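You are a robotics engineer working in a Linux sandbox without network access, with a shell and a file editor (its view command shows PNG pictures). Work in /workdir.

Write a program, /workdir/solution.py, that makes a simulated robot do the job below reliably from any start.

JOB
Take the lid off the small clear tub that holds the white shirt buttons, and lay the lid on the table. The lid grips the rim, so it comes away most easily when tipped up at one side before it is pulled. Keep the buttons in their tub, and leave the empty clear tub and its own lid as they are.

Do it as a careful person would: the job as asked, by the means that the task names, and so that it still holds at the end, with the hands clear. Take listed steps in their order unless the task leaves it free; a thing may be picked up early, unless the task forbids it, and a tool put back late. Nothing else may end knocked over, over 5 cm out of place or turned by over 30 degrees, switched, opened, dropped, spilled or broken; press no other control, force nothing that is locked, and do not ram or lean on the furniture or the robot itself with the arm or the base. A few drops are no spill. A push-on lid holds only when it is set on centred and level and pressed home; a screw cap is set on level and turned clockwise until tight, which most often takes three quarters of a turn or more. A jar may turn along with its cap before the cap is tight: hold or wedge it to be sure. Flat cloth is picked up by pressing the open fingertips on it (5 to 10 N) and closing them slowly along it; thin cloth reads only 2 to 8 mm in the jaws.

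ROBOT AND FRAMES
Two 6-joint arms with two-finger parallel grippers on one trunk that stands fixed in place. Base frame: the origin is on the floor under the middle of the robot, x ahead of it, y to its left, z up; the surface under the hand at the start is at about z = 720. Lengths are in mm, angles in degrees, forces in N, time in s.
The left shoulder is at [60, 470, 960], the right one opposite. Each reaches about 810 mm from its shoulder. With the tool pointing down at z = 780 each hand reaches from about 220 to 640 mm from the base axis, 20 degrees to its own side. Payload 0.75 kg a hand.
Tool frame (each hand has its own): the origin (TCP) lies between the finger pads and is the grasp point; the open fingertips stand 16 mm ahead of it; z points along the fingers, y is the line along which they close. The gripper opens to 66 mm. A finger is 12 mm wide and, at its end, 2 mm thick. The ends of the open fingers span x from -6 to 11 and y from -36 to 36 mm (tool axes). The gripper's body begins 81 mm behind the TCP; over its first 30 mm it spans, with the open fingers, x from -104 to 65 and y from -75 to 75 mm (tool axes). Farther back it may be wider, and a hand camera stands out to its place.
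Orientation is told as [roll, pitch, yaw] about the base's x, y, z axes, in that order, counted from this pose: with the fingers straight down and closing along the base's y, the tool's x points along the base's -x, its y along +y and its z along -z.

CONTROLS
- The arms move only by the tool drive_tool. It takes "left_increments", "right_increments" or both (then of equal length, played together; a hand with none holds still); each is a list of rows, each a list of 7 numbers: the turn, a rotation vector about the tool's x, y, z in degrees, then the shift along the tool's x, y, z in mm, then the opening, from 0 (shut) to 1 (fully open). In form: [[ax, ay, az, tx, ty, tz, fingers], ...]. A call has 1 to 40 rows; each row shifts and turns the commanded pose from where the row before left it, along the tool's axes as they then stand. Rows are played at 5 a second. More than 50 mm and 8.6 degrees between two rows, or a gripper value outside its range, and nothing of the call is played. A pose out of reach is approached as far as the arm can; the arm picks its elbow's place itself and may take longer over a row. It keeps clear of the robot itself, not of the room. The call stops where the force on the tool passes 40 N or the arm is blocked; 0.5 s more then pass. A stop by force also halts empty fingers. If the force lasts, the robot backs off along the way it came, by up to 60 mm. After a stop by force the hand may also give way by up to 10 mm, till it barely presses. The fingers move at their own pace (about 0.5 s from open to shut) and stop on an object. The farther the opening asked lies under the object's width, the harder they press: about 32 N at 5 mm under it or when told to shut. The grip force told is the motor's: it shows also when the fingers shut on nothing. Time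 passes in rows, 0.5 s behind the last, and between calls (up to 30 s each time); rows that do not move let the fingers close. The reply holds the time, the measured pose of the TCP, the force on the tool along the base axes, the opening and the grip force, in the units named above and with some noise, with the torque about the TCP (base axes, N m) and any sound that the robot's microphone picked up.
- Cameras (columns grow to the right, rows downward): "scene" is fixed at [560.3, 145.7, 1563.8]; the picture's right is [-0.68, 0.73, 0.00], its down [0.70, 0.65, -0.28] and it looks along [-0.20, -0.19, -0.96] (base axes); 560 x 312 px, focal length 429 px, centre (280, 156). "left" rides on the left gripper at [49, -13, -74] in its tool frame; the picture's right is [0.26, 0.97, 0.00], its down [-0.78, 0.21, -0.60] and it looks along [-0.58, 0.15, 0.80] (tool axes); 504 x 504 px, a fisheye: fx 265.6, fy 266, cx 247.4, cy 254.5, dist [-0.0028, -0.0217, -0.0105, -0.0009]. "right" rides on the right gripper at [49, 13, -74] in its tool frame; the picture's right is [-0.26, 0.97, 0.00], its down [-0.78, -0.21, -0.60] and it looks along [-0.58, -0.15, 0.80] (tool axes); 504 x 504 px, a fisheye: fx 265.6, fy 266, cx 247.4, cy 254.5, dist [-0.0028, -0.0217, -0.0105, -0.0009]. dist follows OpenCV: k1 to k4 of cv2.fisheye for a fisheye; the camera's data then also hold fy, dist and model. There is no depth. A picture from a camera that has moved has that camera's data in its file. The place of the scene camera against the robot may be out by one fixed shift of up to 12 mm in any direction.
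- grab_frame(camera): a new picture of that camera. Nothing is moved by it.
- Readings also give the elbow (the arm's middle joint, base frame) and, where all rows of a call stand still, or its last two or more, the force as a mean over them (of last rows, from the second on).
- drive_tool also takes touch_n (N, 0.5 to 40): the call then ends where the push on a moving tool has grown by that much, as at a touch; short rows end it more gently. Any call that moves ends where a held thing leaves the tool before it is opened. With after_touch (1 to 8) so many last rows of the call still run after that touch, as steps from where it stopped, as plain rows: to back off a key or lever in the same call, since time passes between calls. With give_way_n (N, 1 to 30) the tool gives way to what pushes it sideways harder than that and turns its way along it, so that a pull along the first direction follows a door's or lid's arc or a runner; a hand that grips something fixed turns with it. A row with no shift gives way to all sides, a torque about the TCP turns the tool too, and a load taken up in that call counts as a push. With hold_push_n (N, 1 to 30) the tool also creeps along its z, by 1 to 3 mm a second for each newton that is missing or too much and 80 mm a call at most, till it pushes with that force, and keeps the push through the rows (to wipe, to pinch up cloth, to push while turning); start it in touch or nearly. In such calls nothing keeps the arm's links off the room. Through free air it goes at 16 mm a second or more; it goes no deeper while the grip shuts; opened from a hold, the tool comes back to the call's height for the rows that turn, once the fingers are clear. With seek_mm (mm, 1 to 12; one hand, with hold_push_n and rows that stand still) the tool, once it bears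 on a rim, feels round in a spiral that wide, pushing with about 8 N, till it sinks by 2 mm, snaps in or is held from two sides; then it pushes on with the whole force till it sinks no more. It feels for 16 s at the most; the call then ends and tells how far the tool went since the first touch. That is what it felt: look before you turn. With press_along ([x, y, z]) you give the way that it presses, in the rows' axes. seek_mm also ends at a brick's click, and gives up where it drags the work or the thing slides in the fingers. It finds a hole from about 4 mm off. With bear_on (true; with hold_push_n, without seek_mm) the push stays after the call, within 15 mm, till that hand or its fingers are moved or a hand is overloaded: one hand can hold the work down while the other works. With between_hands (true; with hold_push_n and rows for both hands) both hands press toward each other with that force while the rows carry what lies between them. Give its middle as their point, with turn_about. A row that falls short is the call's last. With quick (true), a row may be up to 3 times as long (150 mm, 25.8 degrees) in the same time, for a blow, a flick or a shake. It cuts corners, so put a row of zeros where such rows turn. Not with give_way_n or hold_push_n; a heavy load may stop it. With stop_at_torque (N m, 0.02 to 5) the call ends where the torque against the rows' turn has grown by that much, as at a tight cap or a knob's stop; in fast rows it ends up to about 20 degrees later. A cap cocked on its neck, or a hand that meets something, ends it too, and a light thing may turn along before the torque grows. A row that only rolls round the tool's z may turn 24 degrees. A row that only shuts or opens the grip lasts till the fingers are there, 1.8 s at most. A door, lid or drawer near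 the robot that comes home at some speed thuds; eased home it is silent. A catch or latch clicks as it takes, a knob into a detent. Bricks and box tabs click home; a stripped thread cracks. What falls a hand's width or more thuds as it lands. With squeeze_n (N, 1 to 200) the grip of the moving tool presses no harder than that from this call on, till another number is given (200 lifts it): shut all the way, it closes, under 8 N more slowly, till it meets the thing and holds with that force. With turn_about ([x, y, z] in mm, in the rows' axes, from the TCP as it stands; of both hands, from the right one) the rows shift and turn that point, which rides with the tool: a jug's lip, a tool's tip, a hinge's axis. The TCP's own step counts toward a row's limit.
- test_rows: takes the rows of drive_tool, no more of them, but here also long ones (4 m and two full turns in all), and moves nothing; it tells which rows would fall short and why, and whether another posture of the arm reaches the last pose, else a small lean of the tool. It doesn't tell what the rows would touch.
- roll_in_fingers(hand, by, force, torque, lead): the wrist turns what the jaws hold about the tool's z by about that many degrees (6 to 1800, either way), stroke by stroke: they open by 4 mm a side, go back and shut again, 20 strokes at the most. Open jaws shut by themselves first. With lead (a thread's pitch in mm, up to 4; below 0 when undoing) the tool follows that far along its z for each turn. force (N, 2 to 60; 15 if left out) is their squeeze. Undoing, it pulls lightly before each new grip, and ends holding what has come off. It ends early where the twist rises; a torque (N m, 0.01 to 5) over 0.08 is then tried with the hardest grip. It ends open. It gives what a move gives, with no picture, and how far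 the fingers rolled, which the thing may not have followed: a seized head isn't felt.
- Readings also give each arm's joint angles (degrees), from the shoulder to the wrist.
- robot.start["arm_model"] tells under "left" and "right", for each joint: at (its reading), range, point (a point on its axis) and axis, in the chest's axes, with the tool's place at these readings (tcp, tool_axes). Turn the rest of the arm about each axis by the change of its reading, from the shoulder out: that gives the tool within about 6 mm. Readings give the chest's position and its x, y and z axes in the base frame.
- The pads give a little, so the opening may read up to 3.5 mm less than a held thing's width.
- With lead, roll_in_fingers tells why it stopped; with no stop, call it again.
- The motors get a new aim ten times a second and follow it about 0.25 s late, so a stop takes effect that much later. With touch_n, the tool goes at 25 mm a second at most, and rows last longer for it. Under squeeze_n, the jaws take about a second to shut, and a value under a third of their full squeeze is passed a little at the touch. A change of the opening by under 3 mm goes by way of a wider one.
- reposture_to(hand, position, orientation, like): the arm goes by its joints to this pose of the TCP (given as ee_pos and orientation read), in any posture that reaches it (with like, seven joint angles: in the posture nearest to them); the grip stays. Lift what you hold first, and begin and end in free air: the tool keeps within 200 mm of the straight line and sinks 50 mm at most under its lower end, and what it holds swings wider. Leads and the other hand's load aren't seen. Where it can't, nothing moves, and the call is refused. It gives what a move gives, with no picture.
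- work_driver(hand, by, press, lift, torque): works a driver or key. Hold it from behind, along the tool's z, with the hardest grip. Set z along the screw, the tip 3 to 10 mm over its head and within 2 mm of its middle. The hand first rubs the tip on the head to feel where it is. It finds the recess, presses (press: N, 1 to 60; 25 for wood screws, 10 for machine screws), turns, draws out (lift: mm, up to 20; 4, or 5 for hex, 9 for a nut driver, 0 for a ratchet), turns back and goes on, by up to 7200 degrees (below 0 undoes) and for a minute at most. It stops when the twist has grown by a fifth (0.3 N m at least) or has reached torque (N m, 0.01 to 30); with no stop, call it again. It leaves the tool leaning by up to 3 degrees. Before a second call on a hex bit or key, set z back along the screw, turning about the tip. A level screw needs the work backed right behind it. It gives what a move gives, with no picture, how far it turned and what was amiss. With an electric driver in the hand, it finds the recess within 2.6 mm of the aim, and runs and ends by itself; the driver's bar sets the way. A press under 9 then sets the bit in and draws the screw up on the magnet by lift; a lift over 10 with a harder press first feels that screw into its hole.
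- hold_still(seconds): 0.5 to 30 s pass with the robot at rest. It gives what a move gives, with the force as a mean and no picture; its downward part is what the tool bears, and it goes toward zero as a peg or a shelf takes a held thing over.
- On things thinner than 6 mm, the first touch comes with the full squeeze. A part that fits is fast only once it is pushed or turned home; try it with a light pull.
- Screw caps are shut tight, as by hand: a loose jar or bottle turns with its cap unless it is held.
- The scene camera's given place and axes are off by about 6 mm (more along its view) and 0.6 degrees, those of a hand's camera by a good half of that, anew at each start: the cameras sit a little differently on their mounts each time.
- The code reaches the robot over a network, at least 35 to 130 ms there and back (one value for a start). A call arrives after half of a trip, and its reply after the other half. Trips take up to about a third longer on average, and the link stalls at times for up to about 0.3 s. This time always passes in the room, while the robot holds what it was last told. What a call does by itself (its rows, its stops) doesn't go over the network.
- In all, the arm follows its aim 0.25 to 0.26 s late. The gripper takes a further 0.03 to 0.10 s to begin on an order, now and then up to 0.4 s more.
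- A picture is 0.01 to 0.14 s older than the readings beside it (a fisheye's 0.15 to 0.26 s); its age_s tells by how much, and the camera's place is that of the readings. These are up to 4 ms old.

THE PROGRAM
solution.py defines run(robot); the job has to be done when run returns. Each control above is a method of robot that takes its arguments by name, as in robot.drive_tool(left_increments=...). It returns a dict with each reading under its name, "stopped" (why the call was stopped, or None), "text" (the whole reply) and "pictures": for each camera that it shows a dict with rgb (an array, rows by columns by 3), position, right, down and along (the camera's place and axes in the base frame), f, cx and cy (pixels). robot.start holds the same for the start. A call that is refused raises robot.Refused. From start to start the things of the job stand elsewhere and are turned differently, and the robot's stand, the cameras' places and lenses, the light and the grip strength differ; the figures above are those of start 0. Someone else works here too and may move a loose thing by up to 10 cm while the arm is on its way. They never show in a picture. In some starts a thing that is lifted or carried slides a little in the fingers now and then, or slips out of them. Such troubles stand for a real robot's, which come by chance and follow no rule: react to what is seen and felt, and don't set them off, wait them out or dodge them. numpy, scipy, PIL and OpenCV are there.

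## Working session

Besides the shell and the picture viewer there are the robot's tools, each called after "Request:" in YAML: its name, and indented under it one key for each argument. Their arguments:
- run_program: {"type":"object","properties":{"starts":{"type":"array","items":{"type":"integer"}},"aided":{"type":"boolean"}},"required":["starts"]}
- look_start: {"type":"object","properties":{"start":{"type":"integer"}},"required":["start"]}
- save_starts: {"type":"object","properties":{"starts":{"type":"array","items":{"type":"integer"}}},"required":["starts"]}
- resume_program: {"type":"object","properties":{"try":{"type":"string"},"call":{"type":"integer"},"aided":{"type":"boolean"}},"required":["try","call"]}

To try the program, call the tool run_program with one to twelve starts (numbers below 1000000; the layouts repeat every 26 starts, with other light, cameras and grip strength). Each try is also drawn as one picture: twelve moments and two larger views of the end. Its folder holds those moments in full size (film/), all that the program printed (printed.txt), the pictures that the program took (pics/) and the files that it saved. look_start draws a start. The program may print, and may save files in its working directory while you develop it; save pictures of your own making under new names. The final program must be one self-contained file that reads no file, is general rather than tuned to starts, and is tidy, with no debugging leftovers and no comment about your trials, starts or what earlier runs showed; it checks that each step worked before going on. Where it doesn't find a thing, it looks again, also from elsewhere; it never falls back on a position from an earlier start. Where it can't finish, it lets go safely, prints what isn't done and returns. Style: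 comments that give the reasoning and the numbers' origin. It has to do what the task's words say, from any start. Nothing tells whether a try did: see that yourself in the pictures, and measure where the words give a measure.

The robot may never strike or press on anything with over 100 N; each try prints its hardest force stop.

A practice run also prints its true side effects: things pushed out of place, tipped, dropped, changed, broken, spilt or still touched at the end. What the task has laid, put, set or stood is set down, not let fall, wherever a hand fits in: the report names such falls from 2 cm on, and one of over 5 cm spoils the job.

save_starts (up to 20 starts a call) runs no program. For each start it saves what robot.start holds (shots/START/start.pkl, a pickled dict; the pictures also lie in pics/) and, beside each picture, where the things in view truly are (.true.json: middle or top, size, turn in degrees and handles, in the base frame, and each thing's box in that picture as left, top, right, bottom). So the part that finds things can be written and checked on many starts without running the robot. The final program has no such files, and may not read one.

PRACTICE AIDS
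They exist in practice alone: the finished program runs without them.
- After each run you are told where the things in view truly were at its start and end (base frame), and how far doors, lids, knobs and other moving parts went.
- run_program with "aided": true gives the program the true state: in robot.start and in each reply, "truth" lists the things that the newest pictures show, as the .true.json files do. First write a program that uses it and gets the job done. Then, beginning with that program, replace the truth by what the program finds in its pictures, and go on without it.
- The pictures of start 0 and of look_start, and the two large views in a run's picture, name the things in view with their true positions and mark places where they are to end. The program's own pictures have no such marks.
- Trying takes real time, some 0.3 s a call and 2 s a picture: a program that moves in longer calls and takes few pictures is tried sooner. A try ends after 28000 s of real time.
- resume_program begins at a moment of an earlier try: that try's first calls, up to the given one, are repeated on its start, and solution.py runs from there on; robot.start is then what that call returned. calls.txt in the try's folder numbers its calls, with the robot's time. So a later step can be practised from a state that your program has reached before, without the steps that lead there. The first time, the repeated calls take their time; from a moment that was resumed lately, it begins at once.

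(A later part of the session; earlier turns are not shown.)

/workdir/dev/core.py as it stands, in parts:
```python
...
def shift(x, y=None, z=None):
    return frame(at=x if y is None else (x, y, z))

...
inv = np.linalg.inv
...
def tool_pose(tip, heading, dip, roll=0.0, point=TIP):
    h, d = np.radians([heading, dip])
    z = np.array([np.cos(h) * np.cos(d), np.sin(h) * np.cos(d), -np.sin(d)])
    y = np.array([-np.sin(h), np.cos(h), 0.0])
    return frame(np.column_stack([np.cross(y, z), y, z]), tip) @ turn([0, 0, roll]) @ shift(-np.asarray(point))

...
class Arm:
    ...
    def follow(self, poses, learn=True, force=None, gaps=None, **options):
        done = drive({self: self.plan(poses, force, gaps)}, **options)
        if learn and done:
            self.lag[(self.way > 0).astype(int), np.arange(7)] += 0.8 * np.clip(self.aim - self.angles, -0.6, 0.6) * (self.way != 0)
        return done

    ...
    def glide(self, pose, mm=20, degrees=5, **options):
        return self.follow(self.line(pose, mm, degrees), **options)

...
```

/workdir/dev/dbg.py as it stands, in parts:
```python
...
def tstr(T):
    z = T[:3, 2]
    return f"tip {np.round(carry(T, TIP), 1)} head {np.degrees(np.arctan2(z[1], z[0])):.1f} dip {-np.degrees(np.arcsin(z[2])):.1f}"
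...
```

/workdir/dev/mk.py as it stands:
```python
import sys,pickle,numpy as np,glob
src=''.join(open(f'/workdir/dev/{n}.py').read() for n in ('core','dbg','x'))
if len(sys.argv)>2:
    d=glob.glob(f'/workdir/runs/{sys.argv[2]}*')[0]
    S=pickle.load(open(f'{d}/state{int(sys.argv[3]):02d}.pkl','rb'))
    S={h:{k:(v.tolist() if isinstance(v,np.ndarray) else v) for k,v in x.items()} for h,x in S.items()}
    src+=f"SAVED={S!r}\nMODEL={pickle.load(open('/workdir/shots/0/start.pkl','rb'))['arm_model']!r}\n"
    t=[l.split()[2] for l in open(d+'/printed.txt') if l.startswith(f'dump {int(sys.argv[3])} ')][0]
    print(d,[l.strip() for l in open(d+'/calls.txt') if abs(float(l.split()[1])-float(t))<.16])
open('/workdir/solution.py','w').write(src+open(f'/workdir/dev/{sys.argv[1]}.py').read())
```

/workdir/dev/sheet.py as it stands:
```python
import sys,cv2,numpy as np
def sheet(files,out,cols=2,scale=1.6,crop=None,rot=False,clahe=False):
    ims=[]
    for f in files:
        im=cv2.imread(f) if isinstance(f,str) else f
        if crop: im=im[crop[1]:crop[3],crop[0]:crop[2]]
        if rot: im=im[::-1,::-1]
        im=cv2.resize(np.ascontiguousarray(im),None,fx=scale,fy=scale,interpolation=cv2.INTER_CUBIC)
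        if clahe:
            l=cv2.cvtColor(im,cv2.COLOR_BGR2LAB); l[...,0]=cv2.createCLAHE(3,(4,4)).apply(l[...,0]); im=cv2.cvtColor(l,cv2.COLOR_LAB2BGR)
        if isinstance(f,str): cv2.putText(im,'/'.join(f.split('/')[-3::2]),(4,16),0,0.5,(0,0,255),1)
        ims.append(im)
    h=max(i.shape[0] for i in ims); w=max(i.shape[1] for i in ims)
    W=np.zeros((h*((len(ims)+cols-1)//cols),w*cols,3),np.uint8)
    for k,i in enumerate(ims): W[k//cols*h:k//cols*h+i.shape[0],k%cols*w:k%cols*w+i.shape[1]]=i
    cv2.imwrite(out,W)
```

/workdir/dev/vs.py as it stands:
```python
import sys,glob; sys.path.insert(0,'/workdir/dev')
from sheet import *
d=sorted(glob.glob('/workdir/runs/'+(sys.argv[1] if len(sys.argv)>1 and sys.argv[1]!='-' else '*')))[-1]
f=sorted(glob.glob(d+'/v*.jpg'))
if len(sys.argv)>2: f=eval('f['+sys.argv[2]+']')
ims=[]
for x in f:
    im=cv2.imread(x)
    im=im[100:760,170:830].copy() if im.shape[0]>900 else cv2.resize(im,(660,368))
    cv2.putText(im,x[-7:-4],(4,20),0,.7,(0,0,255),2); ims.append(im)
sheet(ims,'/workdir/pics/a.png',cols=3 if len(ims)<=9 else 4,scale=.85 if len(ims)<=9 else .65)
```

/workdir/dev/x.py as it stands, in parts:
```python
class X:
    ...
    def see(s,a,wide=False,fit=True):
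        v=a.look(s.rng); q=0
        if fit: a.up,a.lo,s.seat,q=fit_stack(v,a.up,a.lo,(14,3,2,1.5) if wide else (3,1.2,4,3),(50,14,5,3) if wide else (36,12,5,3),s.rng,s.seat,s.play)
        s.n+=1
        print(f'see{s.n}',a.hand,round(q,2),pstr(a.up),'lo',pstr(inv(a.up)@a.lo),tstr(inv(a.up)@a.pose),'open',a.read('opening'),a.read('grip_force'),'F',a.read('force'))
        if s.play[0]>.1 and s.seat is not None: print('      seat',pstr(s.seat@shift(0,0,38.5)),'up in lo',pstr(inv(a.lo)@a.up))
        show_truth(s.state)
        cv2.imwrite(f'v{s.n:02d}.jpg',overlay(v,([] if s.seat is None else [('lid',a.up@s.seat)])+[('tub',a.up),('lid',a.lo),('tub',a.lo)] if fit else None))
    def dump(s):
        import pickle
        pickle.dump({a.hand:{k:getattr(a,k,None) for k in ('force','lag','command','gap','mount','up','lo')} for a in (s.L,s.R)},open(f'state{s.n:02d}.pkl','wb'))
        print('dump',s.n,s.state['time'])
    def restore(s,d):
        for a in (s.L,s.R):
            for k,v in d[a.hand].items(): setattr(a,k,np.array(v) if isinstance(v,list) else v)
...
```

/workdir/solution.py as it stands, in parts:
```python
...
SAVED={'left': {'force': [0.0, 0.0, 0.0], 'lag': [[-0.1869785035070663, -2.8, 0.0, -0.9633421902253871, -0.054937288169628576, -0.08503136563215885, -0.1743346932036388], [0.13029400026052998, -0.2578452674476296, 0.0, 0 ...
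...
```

Request:
resume_program:
  try: "018_start0"
  call: 45
  aided: true

```text
start 0: the program ran to its end; ended at 103 s after 35 calls; force stops 0; side effects: shirt button tub/cap is still touched; picture: runs/019_start0/film.png
truly, at the start (base frame, mm): shirt button tub middle [560.0, 79.0, 782.0], turned 0.0 degrees; white table top [570.0, 165.0, 720.0], turned -90.0 degrees; shirt button tub lid middle [560.0, 79.0, 801.0], turned 0.0 degrees; 12.5 mm flower button middle [506.0, 403.0, 730.0], turned 52.0 degrees; 15 mm domed button middle [486.0, 411.0, 727.0], turned -26.0 degrees; 15 mm domed button middle [499.0, 412.0, 729.0], turned 84.0 degrees; 12.5 mm button middle [508.0, 415.0, 730.0], turned -54.0 degrees; 15 mm button middle [498.0, 424.0, 730.0], turned 48.0 degrees; 10 mm button middle [486.0, 430.0, 728.0], turned -159.0 degrees; 15 mm flower button middle [515.0, 426.0, 730.0], turned 102.0 degrees; 12.5 mm flower button middle [486.0, 442.0, 728.0], turned -63.0 degrees; sorting tub lid middle [590.0, 80.0, 758.0], turned -90.0 degrees; 15 mm flower button middle [519.0, 437.0, 733.0], turned -81.0 degrees; 12.5 mm flower button middle [495.0, 440.0, 726.0], turned 36.0 degrees; mixed button tub middle [543.0, 433.0, 745.0], turned -93.0 degrees; 12.5 mm domed button middle [504.0, 446.0, 730.0], turned 135.0 degrees
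truly, at the end (base frame, mm): shirt button tub middle [552.0, 86.0, 782.0], turned -6.0 degrees; white table top [570.0, 165.0, 720.0], turned -90.0 degrees; shirt button tub lid middle [551.0, 84.0, 845.0], turned -4.0 degrees; 11 mm shirt button middle [556.0, 103.0, 766.0], turned 44.0 degrees; 11 mm shirt button middle [542.0, 105.0, 766.0], turned -11.0 degrees; 11 mm shirt button middle [570.0, 98.0, 766.0], turned 76.0 degrees; 11 mm shirt button middle [540.0, 90.0, 766.0], turned -13.0 degrees; 11 mm shirt button middle [535.0, 71.0, 766.0], turned -10.0 degrees; 11 mm shirt button middle [566.0, 84.0, 766.0], turned 35.0 degrees; 11 mm shirt button middle [553.0, 83.0, 766.0], turned 52.0 degrees; 11 mm shirt button middle [548.0, 70.0, 766.0], turned 69.0 degrees; 11 mm shirt button middle [563.0, 66.0, 766.0], turned 36.0 degrees; sorting tub lid middle [590.0, 80.0, 758.0], turned -90.0 degrees; sorting tub middle [590.0, 80.0, 740.0], turned -90.0 degrees; scale middle [383.0, -260.0, 729.0], turned -87.0 degrees; mixed button tub middle [543.0, 433.0, 745.0], turned -93.0 degrees
0] y-90 t0 | sorting tub lid [590, 80, 758] y-90 t0
dump 13 91.6
see14 left 0 [541.   79.8 744.6] [ 3.1  4.1 -4.5] lo [ 38.7   1.8 -42. ] [ 0.   0.  95.6] tip [ 0.7 56.5 77.9] head -90.0 dip 12.1 open 30.1 0.1 F [-3.2  1.4 -9.1]
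      seat [-1.9  8.6 42.7] [-2.1 -3.4  2. ] up in lo [ 2.  38.7 42. ] [  0.    0.  -95.6]
      T: tub [552, 85, 782] y-6 t0 | tub lid [551, 87, 813] y-4 t14 | sorting tub [590, 80, 740] y-90 t0 | sorting tub lid [590, 80, 758] y-90 t0
see15 right 0 [540.7  93.7 778.4] [3.4 0.7 0.7] lo [ 38.5  -8.4 -42. ] [ 0.  0. 89.] tip [-43.7 -98.8  52.6] head 52.2 dip 17.4 open 28.4 0.1 F [ 3.9  4.  -4. ]
      seat [-1.9  8.6 42.7] [-2.1 -3.4  2. ] up in lo [ 7.8 38.6 42. ] [  0.   0. -89.]
      T: tub [552, 85, 782] y-6 t0 | tub lid [551, 87, 813] y-4 t14 | sorting tub [590, 80, 740] y-90 t0 | sorting tub lid [590, 80, 758] y-90 t0
dump 15 96.0
see16 left 0 [541.   79.8 744.6] [ 3.1  4.1 -4.5] lo [ 38.7   1.8 -42. ] [ 0.   0.  95.6] tip [-0.1 58.7 63.7] head -90.3 dip 12.0 open 5.8 32.3 F [-14.4   3.4   5.5]
      seat [-1.9  8.6 42.7] [-2.1 -3.4  2. ] up in lo [ 2.  38.7 42. ] [  0.    0.  -95.6]
      T: tub [552, 85, 782] y-6 t0 | tub lid [550, 86, 812] y-4 t12 | sorting tub [590, 80, 740] y-90 t0 | sorting tub lid [590, 80, 758] y-90 t0
see17 right 0 [540.7  93.7 778.4] [3.4 0.7 0.7] lo [ 38.5  -8.4 -42. ] [ 0.  0. 89.] tip [-43.7 -98.9  53.1] head 52.2 dip 17.4 open 28.4 0.1 F [ 2.4  3.6 -3.4]
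      seat [-1.9  8.6 42.7] [-2.1 -3.4  2. ] up in lo [ 7.8 38.6 42. ] [  0.   0. -89.]
      T: tub [552, 85, 782] y-6 t0 | tub lid [550, 86, 812] y-4 t12 | sorting tub [590, 80, 740] y-90 t0 | sorting tub lid [590, 80, 758] y-90 t0
dump 17 100.1
see18 left 0 [541.   79.8 744.6] [ 3.1  4.1 -4.5] lo [ 38.7   1.8 -42. ] [ 0.   0.  95.6] tip [-0.6 58.6 98. ] head -90.1 dip 12.1 open 5.8 32.1 F [ 23.2  -5.6 -10.6]
      seat [-1.9  8.6 42.7] [-2.1 -3.4  2. ] up in lo [ 2.  38.7 42. ] [  0.    0.  -95.6]
      T: tub [552, 86, 782] y-6 t0 | tub lid [551, 84, 845] y-4 t13 | sorting tub [590, 80, 740] y-90 t0 | sorting tub lid [590, 80, 758] y-90 t0
see19 right 0 [540.7  93.7 778.4] [3.4 0.7 0.7] lo [ 38.5  -8.4 -42. ] [ 0.  0. 89.] tip [-43.7 -98.8  53.4] head 52.2 dip 17.4 open 28.4 0.1 F [ 3.1  2.7 -4.1]
      seat [-1.9  8.6 42.7] [-2.1 -3.4  2. ] up in lo [ 7.8 38.6 42. ] [  0.   0. -89.]
      T: tub [552, 86, 782] y-6 t0 | tub lid [551, 84, 845] y-4 t13 | sorting tub [590, 80, 740] y-90 t0 | sorting tub lid [590, 80, 758] y-90 t0
dump 19 102.5
```

```bash
cd /workdir && dev/pp | head -44; python3 dev/vs.py - 4:20
```

```text
see1 left 0.46 [564.5 74.5 747.2] [3.6 2.5 3.7] tip [-9.7 64.1 13. ] head -95.8 dip 28.7 open 34.0 0.0 F [ 17.1 -6. -11. ]
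 seat [-2.5 3.9 39.2] [-2.5 0.4 -0.4] up in
 T: tub [552, 85, 782] y-6 t0 | tub lid [550, 90, 804] y-3 t4 | S [590, 80, 740] y-90 t0 | S lid [590, 80, 758] y-90 t0
see2 right 0.29 [544.7 85.9 775.3] [ 3.3 -0.5 3. ] tip [ 3.9 -75.4 24.1] head 54.4 dip 10.2 open 28.4 0.0 F [ 12.3 12.4 -12.2]
 seat [-2. 3.8 38.8] [-3.7 -1.3 -0.6] up in
 T: tub [552, 85, 782] y-6 t0 | tub lid [550, 90, 804] y-3 t4 | S [590, 80, 740] y-90 t0 | S lid [590, 80, 758] y-90 t0
see3 right 0.33 [541.5 94.2 777.6] [3.1 0.2 1. ] tip [ -43.5 -100.5 47.4] head 51.9 dip 17.7 open 28.4 0.1 F [ 11.8 8.7 -12. ]
 seat [-1.1 3.2 41.6] [-2.1 -3.7 0.2] up in
 T: tub [552, 85, 782] y-6 t0 | tub lid [550, 90, 804] y-3 t4 | S [590, 80, 740] y-90 t0 | S lid [590, 80, 758] y-90 t0
see4 left 0.43 [562.5 76.2 744.9] [3.9 2.6 3.6] tip [-9. 92.6 12.5] head -96.1 dip 28.2 open 34.0 0.0 F [ 17.4 -4.7 -11.2]
 seat [-1.8 3.2 40.7] [-3.8 -3.8 0.1] up in
 T: tub [552, 85, 782] y-6 t0 | tub lid [550, 90, 804] y-3 t4 | S [590, 80, 740] y-90 t0 | S lid [590, 80, 758] y-90 t0
see5 left 0.29 [552.4 74.4 744.4] [3.5 4.2 0.6] tip [ 3.8 83.7 40.2] head -86.7 dip 12.0 open 30.1 0.1 F [ 18.9 -2.9 -12.5]
 seat [-4.1 2.3 40.7] [-3.7 -2.5 -3. ] up in
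 T: tub [552, 85, 782] y-6 t0 | tub lid [550, 90, 804] y-3 t4 | S [590, 80, 740] y-90 t0 | S lid [590, 80, 758] y-90 t0
see6 left 0.43 [545.8 82.6 747.2] [3. 3.8 1.7] tip [ 8.9 53.1 40.5] head -91.2 dip 12.2 open 30.1 0.1 F [ 10.8 -2.7 -10.8]
 seat [-5.8 5.1 42.1] [-1.7 -3.6 -3.5] up in
 T: tub [552, 85, 782] y-6 t0 | tub lid [550, 90, 804] y-3 t4 | S [590, 80, 740] y-90 t0 | S lid [590, 80, 758] y-90 t0
dump 6 73.7
see7 left 0.45 [545.3 82.3 745. ] [3. 3.8 2.3] tip [ 1.1 52.5 43.3] head -90.6 dip 12.2 open 30.1 0.1 F [11.9 -1.6 -9.5]
 seat [-6.3 6.5 43. ] [-1.6 -3.3 -4.2] up in
 T: tub [552, 85, 782] y-6 t0 | tub lid [550, 90, 804] y-3 t4 | S [590, 80, 740] y-90 t0 | S lid [590, 80, 758] y-90 t0
dump 7 77.2
see8 left 0.36 [544.6 82.2 744.4] [3.2 3.4 1.6] tip [ 0.1 54.6 52.5] head -89.1 dip 11.7 open 30.1 0.1 F [ 19.3 -5.6 -12.5]
 seat [-5.8 6.7 43.1] [-1.2 -2.6 -4.4] up in
 T: tub [552, 85, 782] y-6 t0 | tub lid [550, 90, 804] y-3 t4 | S [590, 80, 740] y-90 t0 | S lid [590, 80, 758] y-90 t0
see9 right 0.29 [542.3 95.4 778. ] [ 3.4 0.7 -0.7] tip [ -43.3 -102.3 50.3] head 53.5 dip 17.7 open 28.4 0.1 F [ 3.8 2.6 -6. ]
 seat [ 0.2 3. 41.7] [-1.6 -3.4 -2.9] up in
 T: tub [552, 85, 782] y-6 t0 | tub lid [550, 90, 804] y-3 t3 | S [590, 80, 740] y-90 t0 | S lid [590, 80, 758] y-90 t0
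dump 9 80.1
see10 left 0.33 [540.7 79.8 743. ] [ 3.5 3.7 -2.1] tip [-0.6 77.1 53.3] head -86.1 dip 11.5 open 30.1 0.2 F [ 19.3 -5. -11.9]
 seat [-2.2 2.4 39.9] [-2.4 -2.6 -0.1] up in
 T: tub [552, 85, 782] y-6 t0 | tub lid [550, 90, 804] y-3 t4 | S [590, 80, 740] y-90 t0 | S lid [590, 80, 758] y-90 t0
see11 right 0.34 [540.7 93.7 778.4] [3.4 0.7 0.7] tip [-44.1 -99.2 50.5] head 52.1 dip 17.6 open 28.4 0.0 F [ 3.2 3.2 -6.4]
 seat [-1. 2.7 41.2] [-2.2 -4.1 -1.6] up in
 T: tub [552, 85, 782] y-6 t0 | tub lid [550, 90, 804] y-3 t4 | S [590, 80, 740] y-90 t0 | S lid [590, 80, 758] y-90 t0
dump 11 84.4
see12 left 0.41 [542.1 82.2 745. ] [ 3.2 4.2 -2.2] tip [-1.9 71.9 38.5] head -89.7 dip 12.5 open 30.1 0.0 F [-18.8 2.4 9.1]
 seat [-2.6 5.9 41.3] [-1.9 -3.6 0.3] up in
 T: tub [552, 85, 782] y-6 t0 | tub lid [550, 90, 804] y-3 t4 | S [590, 80, 740] y-90 t0 | S lid [590, 80, 758] y-90 t0
see13 left 0.43 [541. 79.8 744.6] [ 3.1 4.1 -4.5] tip [-1.5 59. 40.5] head -87.6 dip 11.9 open 30.1 0.1 F [-18.8 5.3 8.8]
 seat [-1.9 8.6 42.7] [-2.1 -3.4 2. ] up in
 T: tub [552, 85, 782] y-6 t0 | tub lid [550, 90, 804] y-3 t4 | S [590, 80, 740] y-90 t0 | S lid [590, 80, 758] y-90 t0
dump 13 91.6
```

View /workdir/pics/a.png

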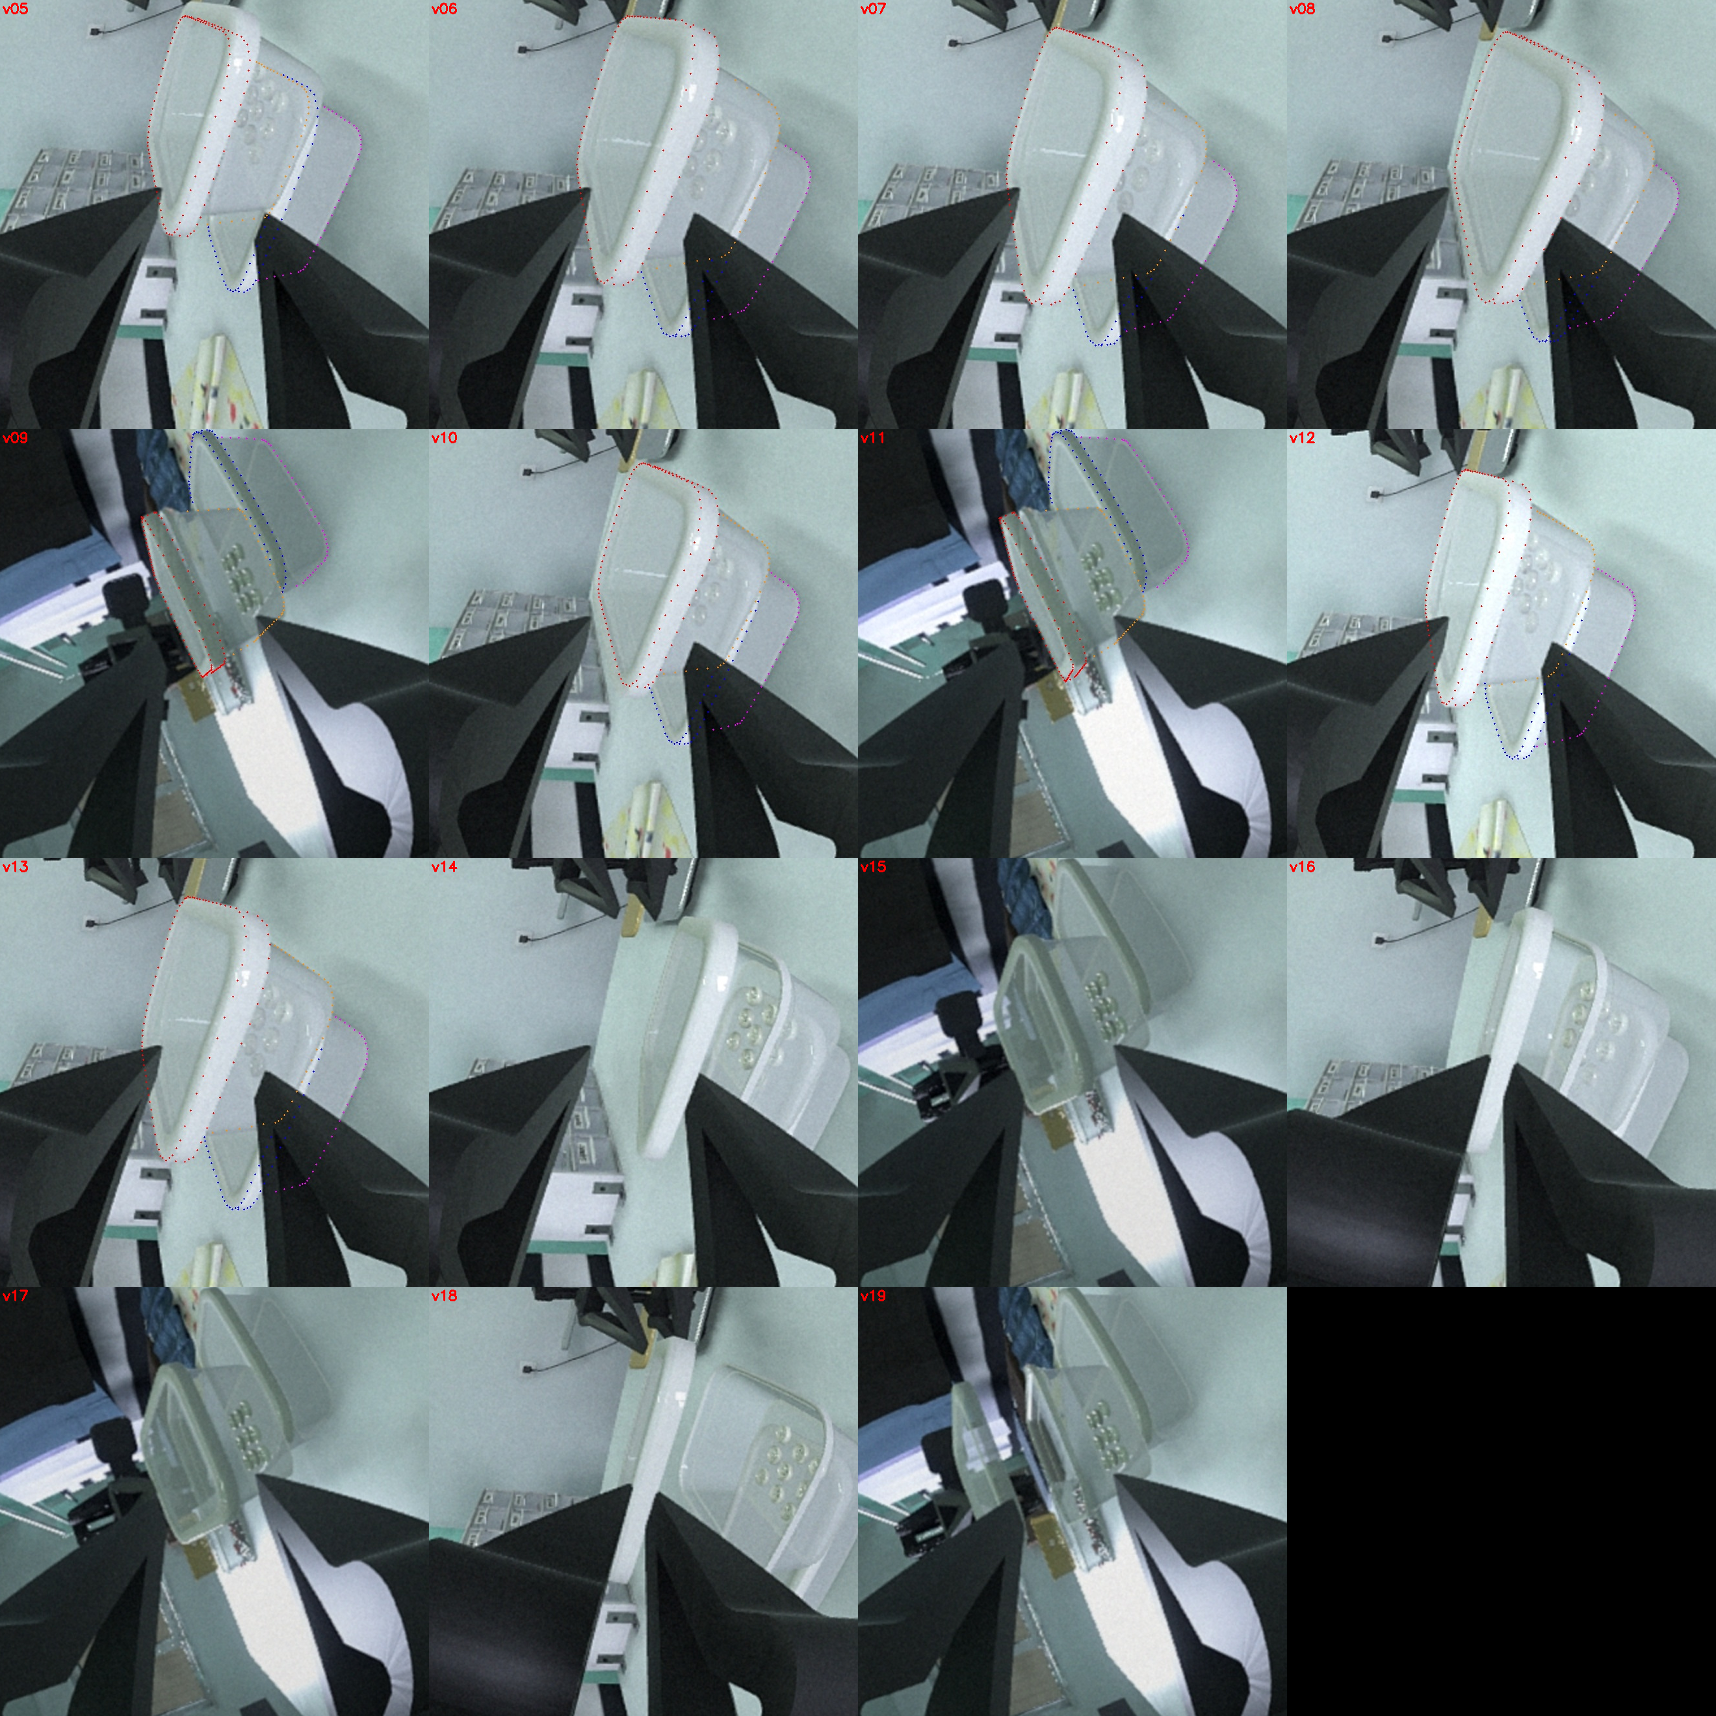

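```bash
cd /workdir && cat > dev/e16.py <<'E'
def run(robot):
    x=X(robot); L,R=x.L,x.R; x.restore(SAVED)
    x.seat=None
    x.see(R)
    R.glide(R.up@tool_pose([-170,-190,70],50,25,-90))
    P=shift(-140,10,-42)@L.up
    def lp(y,z,g=6,dip=12,px=0): return P@tool_pose([px,y,z],-90,dip,-90,[3.8,g/2,16])
    L.glide(lp(55,130)); x.see(L,fit=False); print(tstr(inv(P)@L.pose))
    L.glide(lp(48,65,6,24),mm=10); x.see(L,fit=False); print(tstr(inv(P)@L.pose)); x.see(R,fit=False); x.dump()
    L.glide(lp(48,42,6,24),mm=3); x.see(L,fit=False); print(tstr(inv(P)@L.pose)); x.see(R,fit=False); x.dump()
    G=(6,9,12,16,20,24)
    L.follow([lp(48,42,g,24) for g in G],gaps=G); x.see(L,fit=False); print(tstr(inv(P)@L.pose))
    for z,d in ((28,32),(14,41),(2,50)):
        L.glide(lp(-53+np.sqrt(111**2-z**2),z,24,d),mm=3,degrees=2); x.see(L,fit=False); print(tstr(inv(P)@L.pose))
    x.see(R,fit=False); x.dump()
    L.glide(lp(75,2,24,55),mm=3); x.see(L,fit=False)
    L.glide(lp(100,80,24,55)); x.see(L,fit=False)
E
python3 dev/mk.py e16 019 19
```

```text
/workdir/runs/019_start0 ['78 102.5 s drive_tool']
```

```bash
cd /workdir; tail -4 runs/019_start0/calls.txt; tail -5 solution.py
```

```text
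77 100.4 s grab_frame
78 102.5 s drive_tool
79 102.7 s grab_frame
80 102.8 s grab_frame
    for z,d in ((28,32),(14,41),(2,50)):
        L.glide(lp(-53+np.sqrt(111**2-z**2),z,24,d),mm=3,degrees=2); x.see(L,fit=False); print(tstr(inv(P)@L.pose))
    x.see(R,fit=False); x.dump()
    L.glide(lp(75,2,24,55),mm=3); x.see(L,fit=False)
    L.glide(lp(100,80,24,55)); x.see(L,fit=False)
```

Request:
resume_program:
  try: "019_start0"
  call: 80
  aided: true

```text
start 0: the program ran to its end; ended at 128 s after 23 calls; force stops 0; side effects: none; picture: runs/020_start0/film.png
truly, at the start (base frame, mm): shirt button tub middle [560.0, 79.0, 782.0], turned 0.0 degrees; white table top [570.0, 165.0, 720.0], turned -90.0 degrees; shirt button tub lid middle [560.0, 79.0, 801.0], turned 0.0 degrees; 12.5 mm flower button middle [506.0, 403.0, 730.0], turned 52.0 degrees; 15 mm domed button middle [486.0, 411.0, 727.0], turned -26.0 degrees; 15 mm domed button middle [499.0, 412.0, 729.0], turned 84.0 degrees; 12.5 mm button middle [508.0, 415.0, 730.0], turned -54.0 degrees; 15 mm button middle [498.0, 424.0, 730.0], turned 48.0 degrees; 10 mm button middle [486.0, 430.0, 728.0], turned -159.0 degrees; 15 mm flower button middle [515.0, 426.0, 730.0], turned 102.0 degrees; 12.5 mm flower button middle [486.0, 442.0, 728.0], turned -63.0 degrees; sorting tub lid middle [590.0, 80.0, 758.0], turned -90.0 degrees; 15 mm flower button middle [519.0, 437.0, 733.0], turned -81.0 degrees; 12.5 mm flower button middle [495.0, 440.0, 726.0], turned 36.0 degrees; mixed button tub middle [543.0, 433.0, 745.0], turned -93.0 degrees; 12.5 mm domed button middle [504.0, 446.0, 730.0], turned 135.0 degrees
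truly, at the end (base frame, mm): shirt button tub middle [552.0, 86.0, 782.0], turned -6.0 degrees; white table top [570.0, 165.0, 720.0], turned -90.0 degrees; shirt button tub lid middle [416.0, 83.0, 723.0], turned -3.0 degrees; 11 mm shirt button middle [570.0, 98.0, 766.0], turned 76.0 degrees; scale middle [383.0, -260.0, 729.0], turned -87.0 degrees; sorting tub lid middle [590.0, 80.0, 758.0], turned -90.0 degrees; sorting tub middle [590.0, 80.0, 740.0], turned -90.0 degrees; scale tare button middle [300.0, -319.0, 739.0], slid to -0.0 (shut 0.0, open 2.0); 12.5 mm flower button middle [506.0, 403.0, 730.0], turned 52.0 degrees; 15 mm flower button middle [496.0, 410.0, 726.0], turned 81.0 degrees; 12.5 mm button middle [512.0, 404.0, 726.0], turned 176.0 degrees; 10 mm button middle [526.0, 405.0, 731.0], turned -140.0 degrees; 12.5 mm button middle [508.0, 415.0, 730.0], turned -54.0 degrees; 12.5 mm button middle [524.0, 407.0, 726.0], turned 144.0 degrees; 12.5 mm button middle [535.0, 403.0, 729.0], turned 42.0 degrees; 12.5 mm flower button middle [535.0, 403.0, 726.0], turned 172.0 degrees
truly, parts that move: scale tare button slides from 0 (shut) to 2 (open) mm: -0 at the start, -0 to -0 on the way, -0 at the end
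lid [417, 82, 744] y-3 t21 | sorting tub [590, 80, 740] y-90 t0 | sorting tub lid [590, 80, 758] y-90 t0
dump 6 114.1
see7 left 0 [541.   79.8 744.6] [ 3.1  4.1 -4.5] lo [ 38.7   1.8 -42. ] [ 0.   0.  95.6] tip [-139.7   40.1   -0.7] head -90.5 dip 24.3 open 23.9 0.1 F [  9.3  -3.4 -11.2]
      T: tub [552, 86, 782] y-6 t0 | tub lid [413, 81, 742] y-1 t19 | sorting tub [590, 80, 740] y-90 t0 | sorting tub lid [590, 80, 758] y-90 t0
tip [-2.7 44.  51. ] head -90.5 dip 24.3
see8 left 0 [541.   79.8 744.6] [ 3.1  4.1 -4.5] lo [ 38.7   1.8 -42. ] [ 0.   0.  95.6] tip [-135.6   44.2  -12.6] head -89.7 dip 31.8 open 23.9 0.0 F [-0.6  1.8 -8.5]
      T: tub [552, 86, 782] y-6 t0 | tub lid [415, 82, 736] y-2 t13 | sorting tub [590, 80, 740] y-90 t0 | sorting tub lid [590, 80, 758] y-90 t0
tip [ 1.5 48.1 39.1] head -89.7 dip 31.8
see9 left 0 [541.   79.8 744.6] [ 3.1  4.1 -4.5] lo [ 38.7   1.8 -42. ] [ 0.   0.  95.6] tip [-137.2   44.5  -27.7] head -90.4 dip 40.8 open 23.9 0.0 F [-1.4  2.5 -8.2]
      T: tub [552, 86, 782] y-6 t0 | tub lid [416, 83, 723] y-3 t0 | sorting tub [590, 80, 740] y-90 t0 | sorting tub lid [590, 80, 758] y-90 t0
tip [-0.1 48.4 24. ] head -90.4 dip 40.8
see10 left 0 [541.   79.8 744.6] [ 3.1  4.1 -4.5] lo [ 38.7   1.8 -42. ] [ 0.   0.  95.6] tip [-135.8   44.   -34.3] head -89.3 dip 49.5 open 23.8 0.1 F [ 0.8  1.2 -4.3]
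      T: tub [552, 86, 782] y-6 t0 | tub lid [416, 83, 723] y-3 t0 | sorting tub [590, 80, 740] y-90 t0 | sorting tub lid [590, 80, 758] y-90 t0
tip [ 1.2 47.9 17.4] head -89.3 dip 49.5
see11 right 0 [541.1  94.2 778.9] [4.  0.1 0.1] lo [ 38.2  -8.9 -42. ] [ 0.   0.  89.7] tip [-170.7 -188.7   76.9] head 50.0 dip 24.3 open 28.4 0.1 F [ 3.   2.6 -6.7]
      T: tub [552, 86, 782] y-6 t0 | tub lid [416, 83, 723] y-3 t0 | sorting tub [590, 80, 740] y-90 t0 | sorting tub lid [590, 80, 758] y-90 t0
dump 11 123.0
see12 left 0 [541.   79.8 744.6] [ 3.1  4.1 -4.5] lo [ 38.7   1.8 -42. ] [ 0.   0.  95.6] tip [-135.6   55.8  -35.1] head -89.0 dip 54.4 open 23.0 0.1 F [ 4.1 -7.3 -2.4]
      T: tub [552, 86, 782] y-6 t0 | tub lid [416, 83, 723] y-3 t0 | sorting tub [590, 80, 740] y-90 t0 | sorting tub lid [590, 80, 758] y-90 t0
see13 left 0 [541.   79.8 744.6] [ 3.1  4.1 -4.5] lo [ 38.7   1.8 -42. ] [ 0.   0.  95.6] tip [-137.6   89.8   27.5] head -90.9 dip 55.5 open 23.9 0.0 F [13.8 -7.9 -9.1]
      T: tub [552, 86, 782] y-6 t0 | tub lid [416, 83, 723] y-3 t0 | sorting tub [590, 80, 740] y-90 t0 | sorting tub lid [590, 80, 758] y-90 t0
```

```bash
cd /workdir && dev/pp | head -18; python3 dev/vs.py - 1:13
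```

```text
see1 right 0.32 [541.1 94.2 778.9] [4. 0.1 0.1] tip [-42.7 -99.3 54.7] head 52.8 dip 18.2 open 28.4 0.0 F [ 2.1 3.1 -3.4]
 T: tub [552, 86, 782] y-6 t0 | tub lid [551, 84, 845] y-4 t13 | S [590, 80, 740] y-90 t0 | S lid [590, 80, 758] y-90 t0
see2 left 0 [541. 79.8 744.6] [ 3.1 4.1 -4.5] tip [-134.7 50.7 85.6] head -90.0 dip 12.0 open 5.8 32.1 F [ 13.4 -2.1 -11.1]
 T: tub [552, 86, 782] y-6 t0 | tub lid [422, 85, 843] y-2 t12 | S [590, 80, 740] y-90 t0 | S lid [590, 80, 758] y-90 t0
tip [ 2.3 54.6 137.3] head -90.0 dip 12.0
see3 left 0 [541. 79.8 744.6] [ 3.1 4.1 -4.5] tip [-136.1 42.6 18.9] head -89.7 dip 23.5 open 5.8 32.3 F [-10.9 6.3 6.9]
 T: tub [552, 86, 782] y-6 t0 | tub lid [416, 82, 764] y-3 t24 | S [590, 80, 740] y-90 t0 | S lid [590, 80, 758] y-90 t0
tip [ 0.9 46.5 70.6] head -89.7 dip 23.5
see4 right 0 [541.1 94.2 778.9] [4. 0.1 0.1] tip [-170.3 -188.8 75.5] head 49.9 dip 24.4 open 28.4 0.1 F [ 5.2 4.8 -10.8]
 T: tub [552, 86, 782] y-6 t0 | tub lid [416, 82, 764] y-3 t24 | S [590, 80, 740] y-90 t0 | S lid [590, 80, 758] y-90 t0
dump 4 110.9
see5 left 0 [541. 79.8 744.6] [ 3.1 4.1 -4.5] tip [-133.3 43.4 -4.2] head -89.3 dip 23.8 open 5.9 32.1 F [-10.8 5.5 8.7]
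 T: tub [552, 86, 782] y-6 t0 | tub lid [417, 82, 744] y-3 t21 | S [590, 80, 740] y-90 t0 | S lid [590, 80, 758] y-90 t0
tip [ 3.7 47.3 47.5] head -89.3 dip 23.8
see6 right 0 [541.1 94.2 778.9] [4. 0.1 0.1] tip [-170.5 -188.9 75.8] head 49.9 dip 24.4 open 28.4 0.2 F [ 4.2 4.9 -9.3]
 T: tub [552, 86, 782] y-6 t0 | tub lid [417, 82, 744] y-3 t21 | S [590, 80, 740] y-90 t0 | S lid [590, 80, 758] y-90 t0
dump 6 114.1
see7 left 0 [541. 79.8 744.6] [ 3.1 4.1 -4.5] tip [-139.7 40.1 -0.7] head -90.5 dip 24.3 open 23.9 0.1 F [ 9.3 -3.4 -11.2]
```

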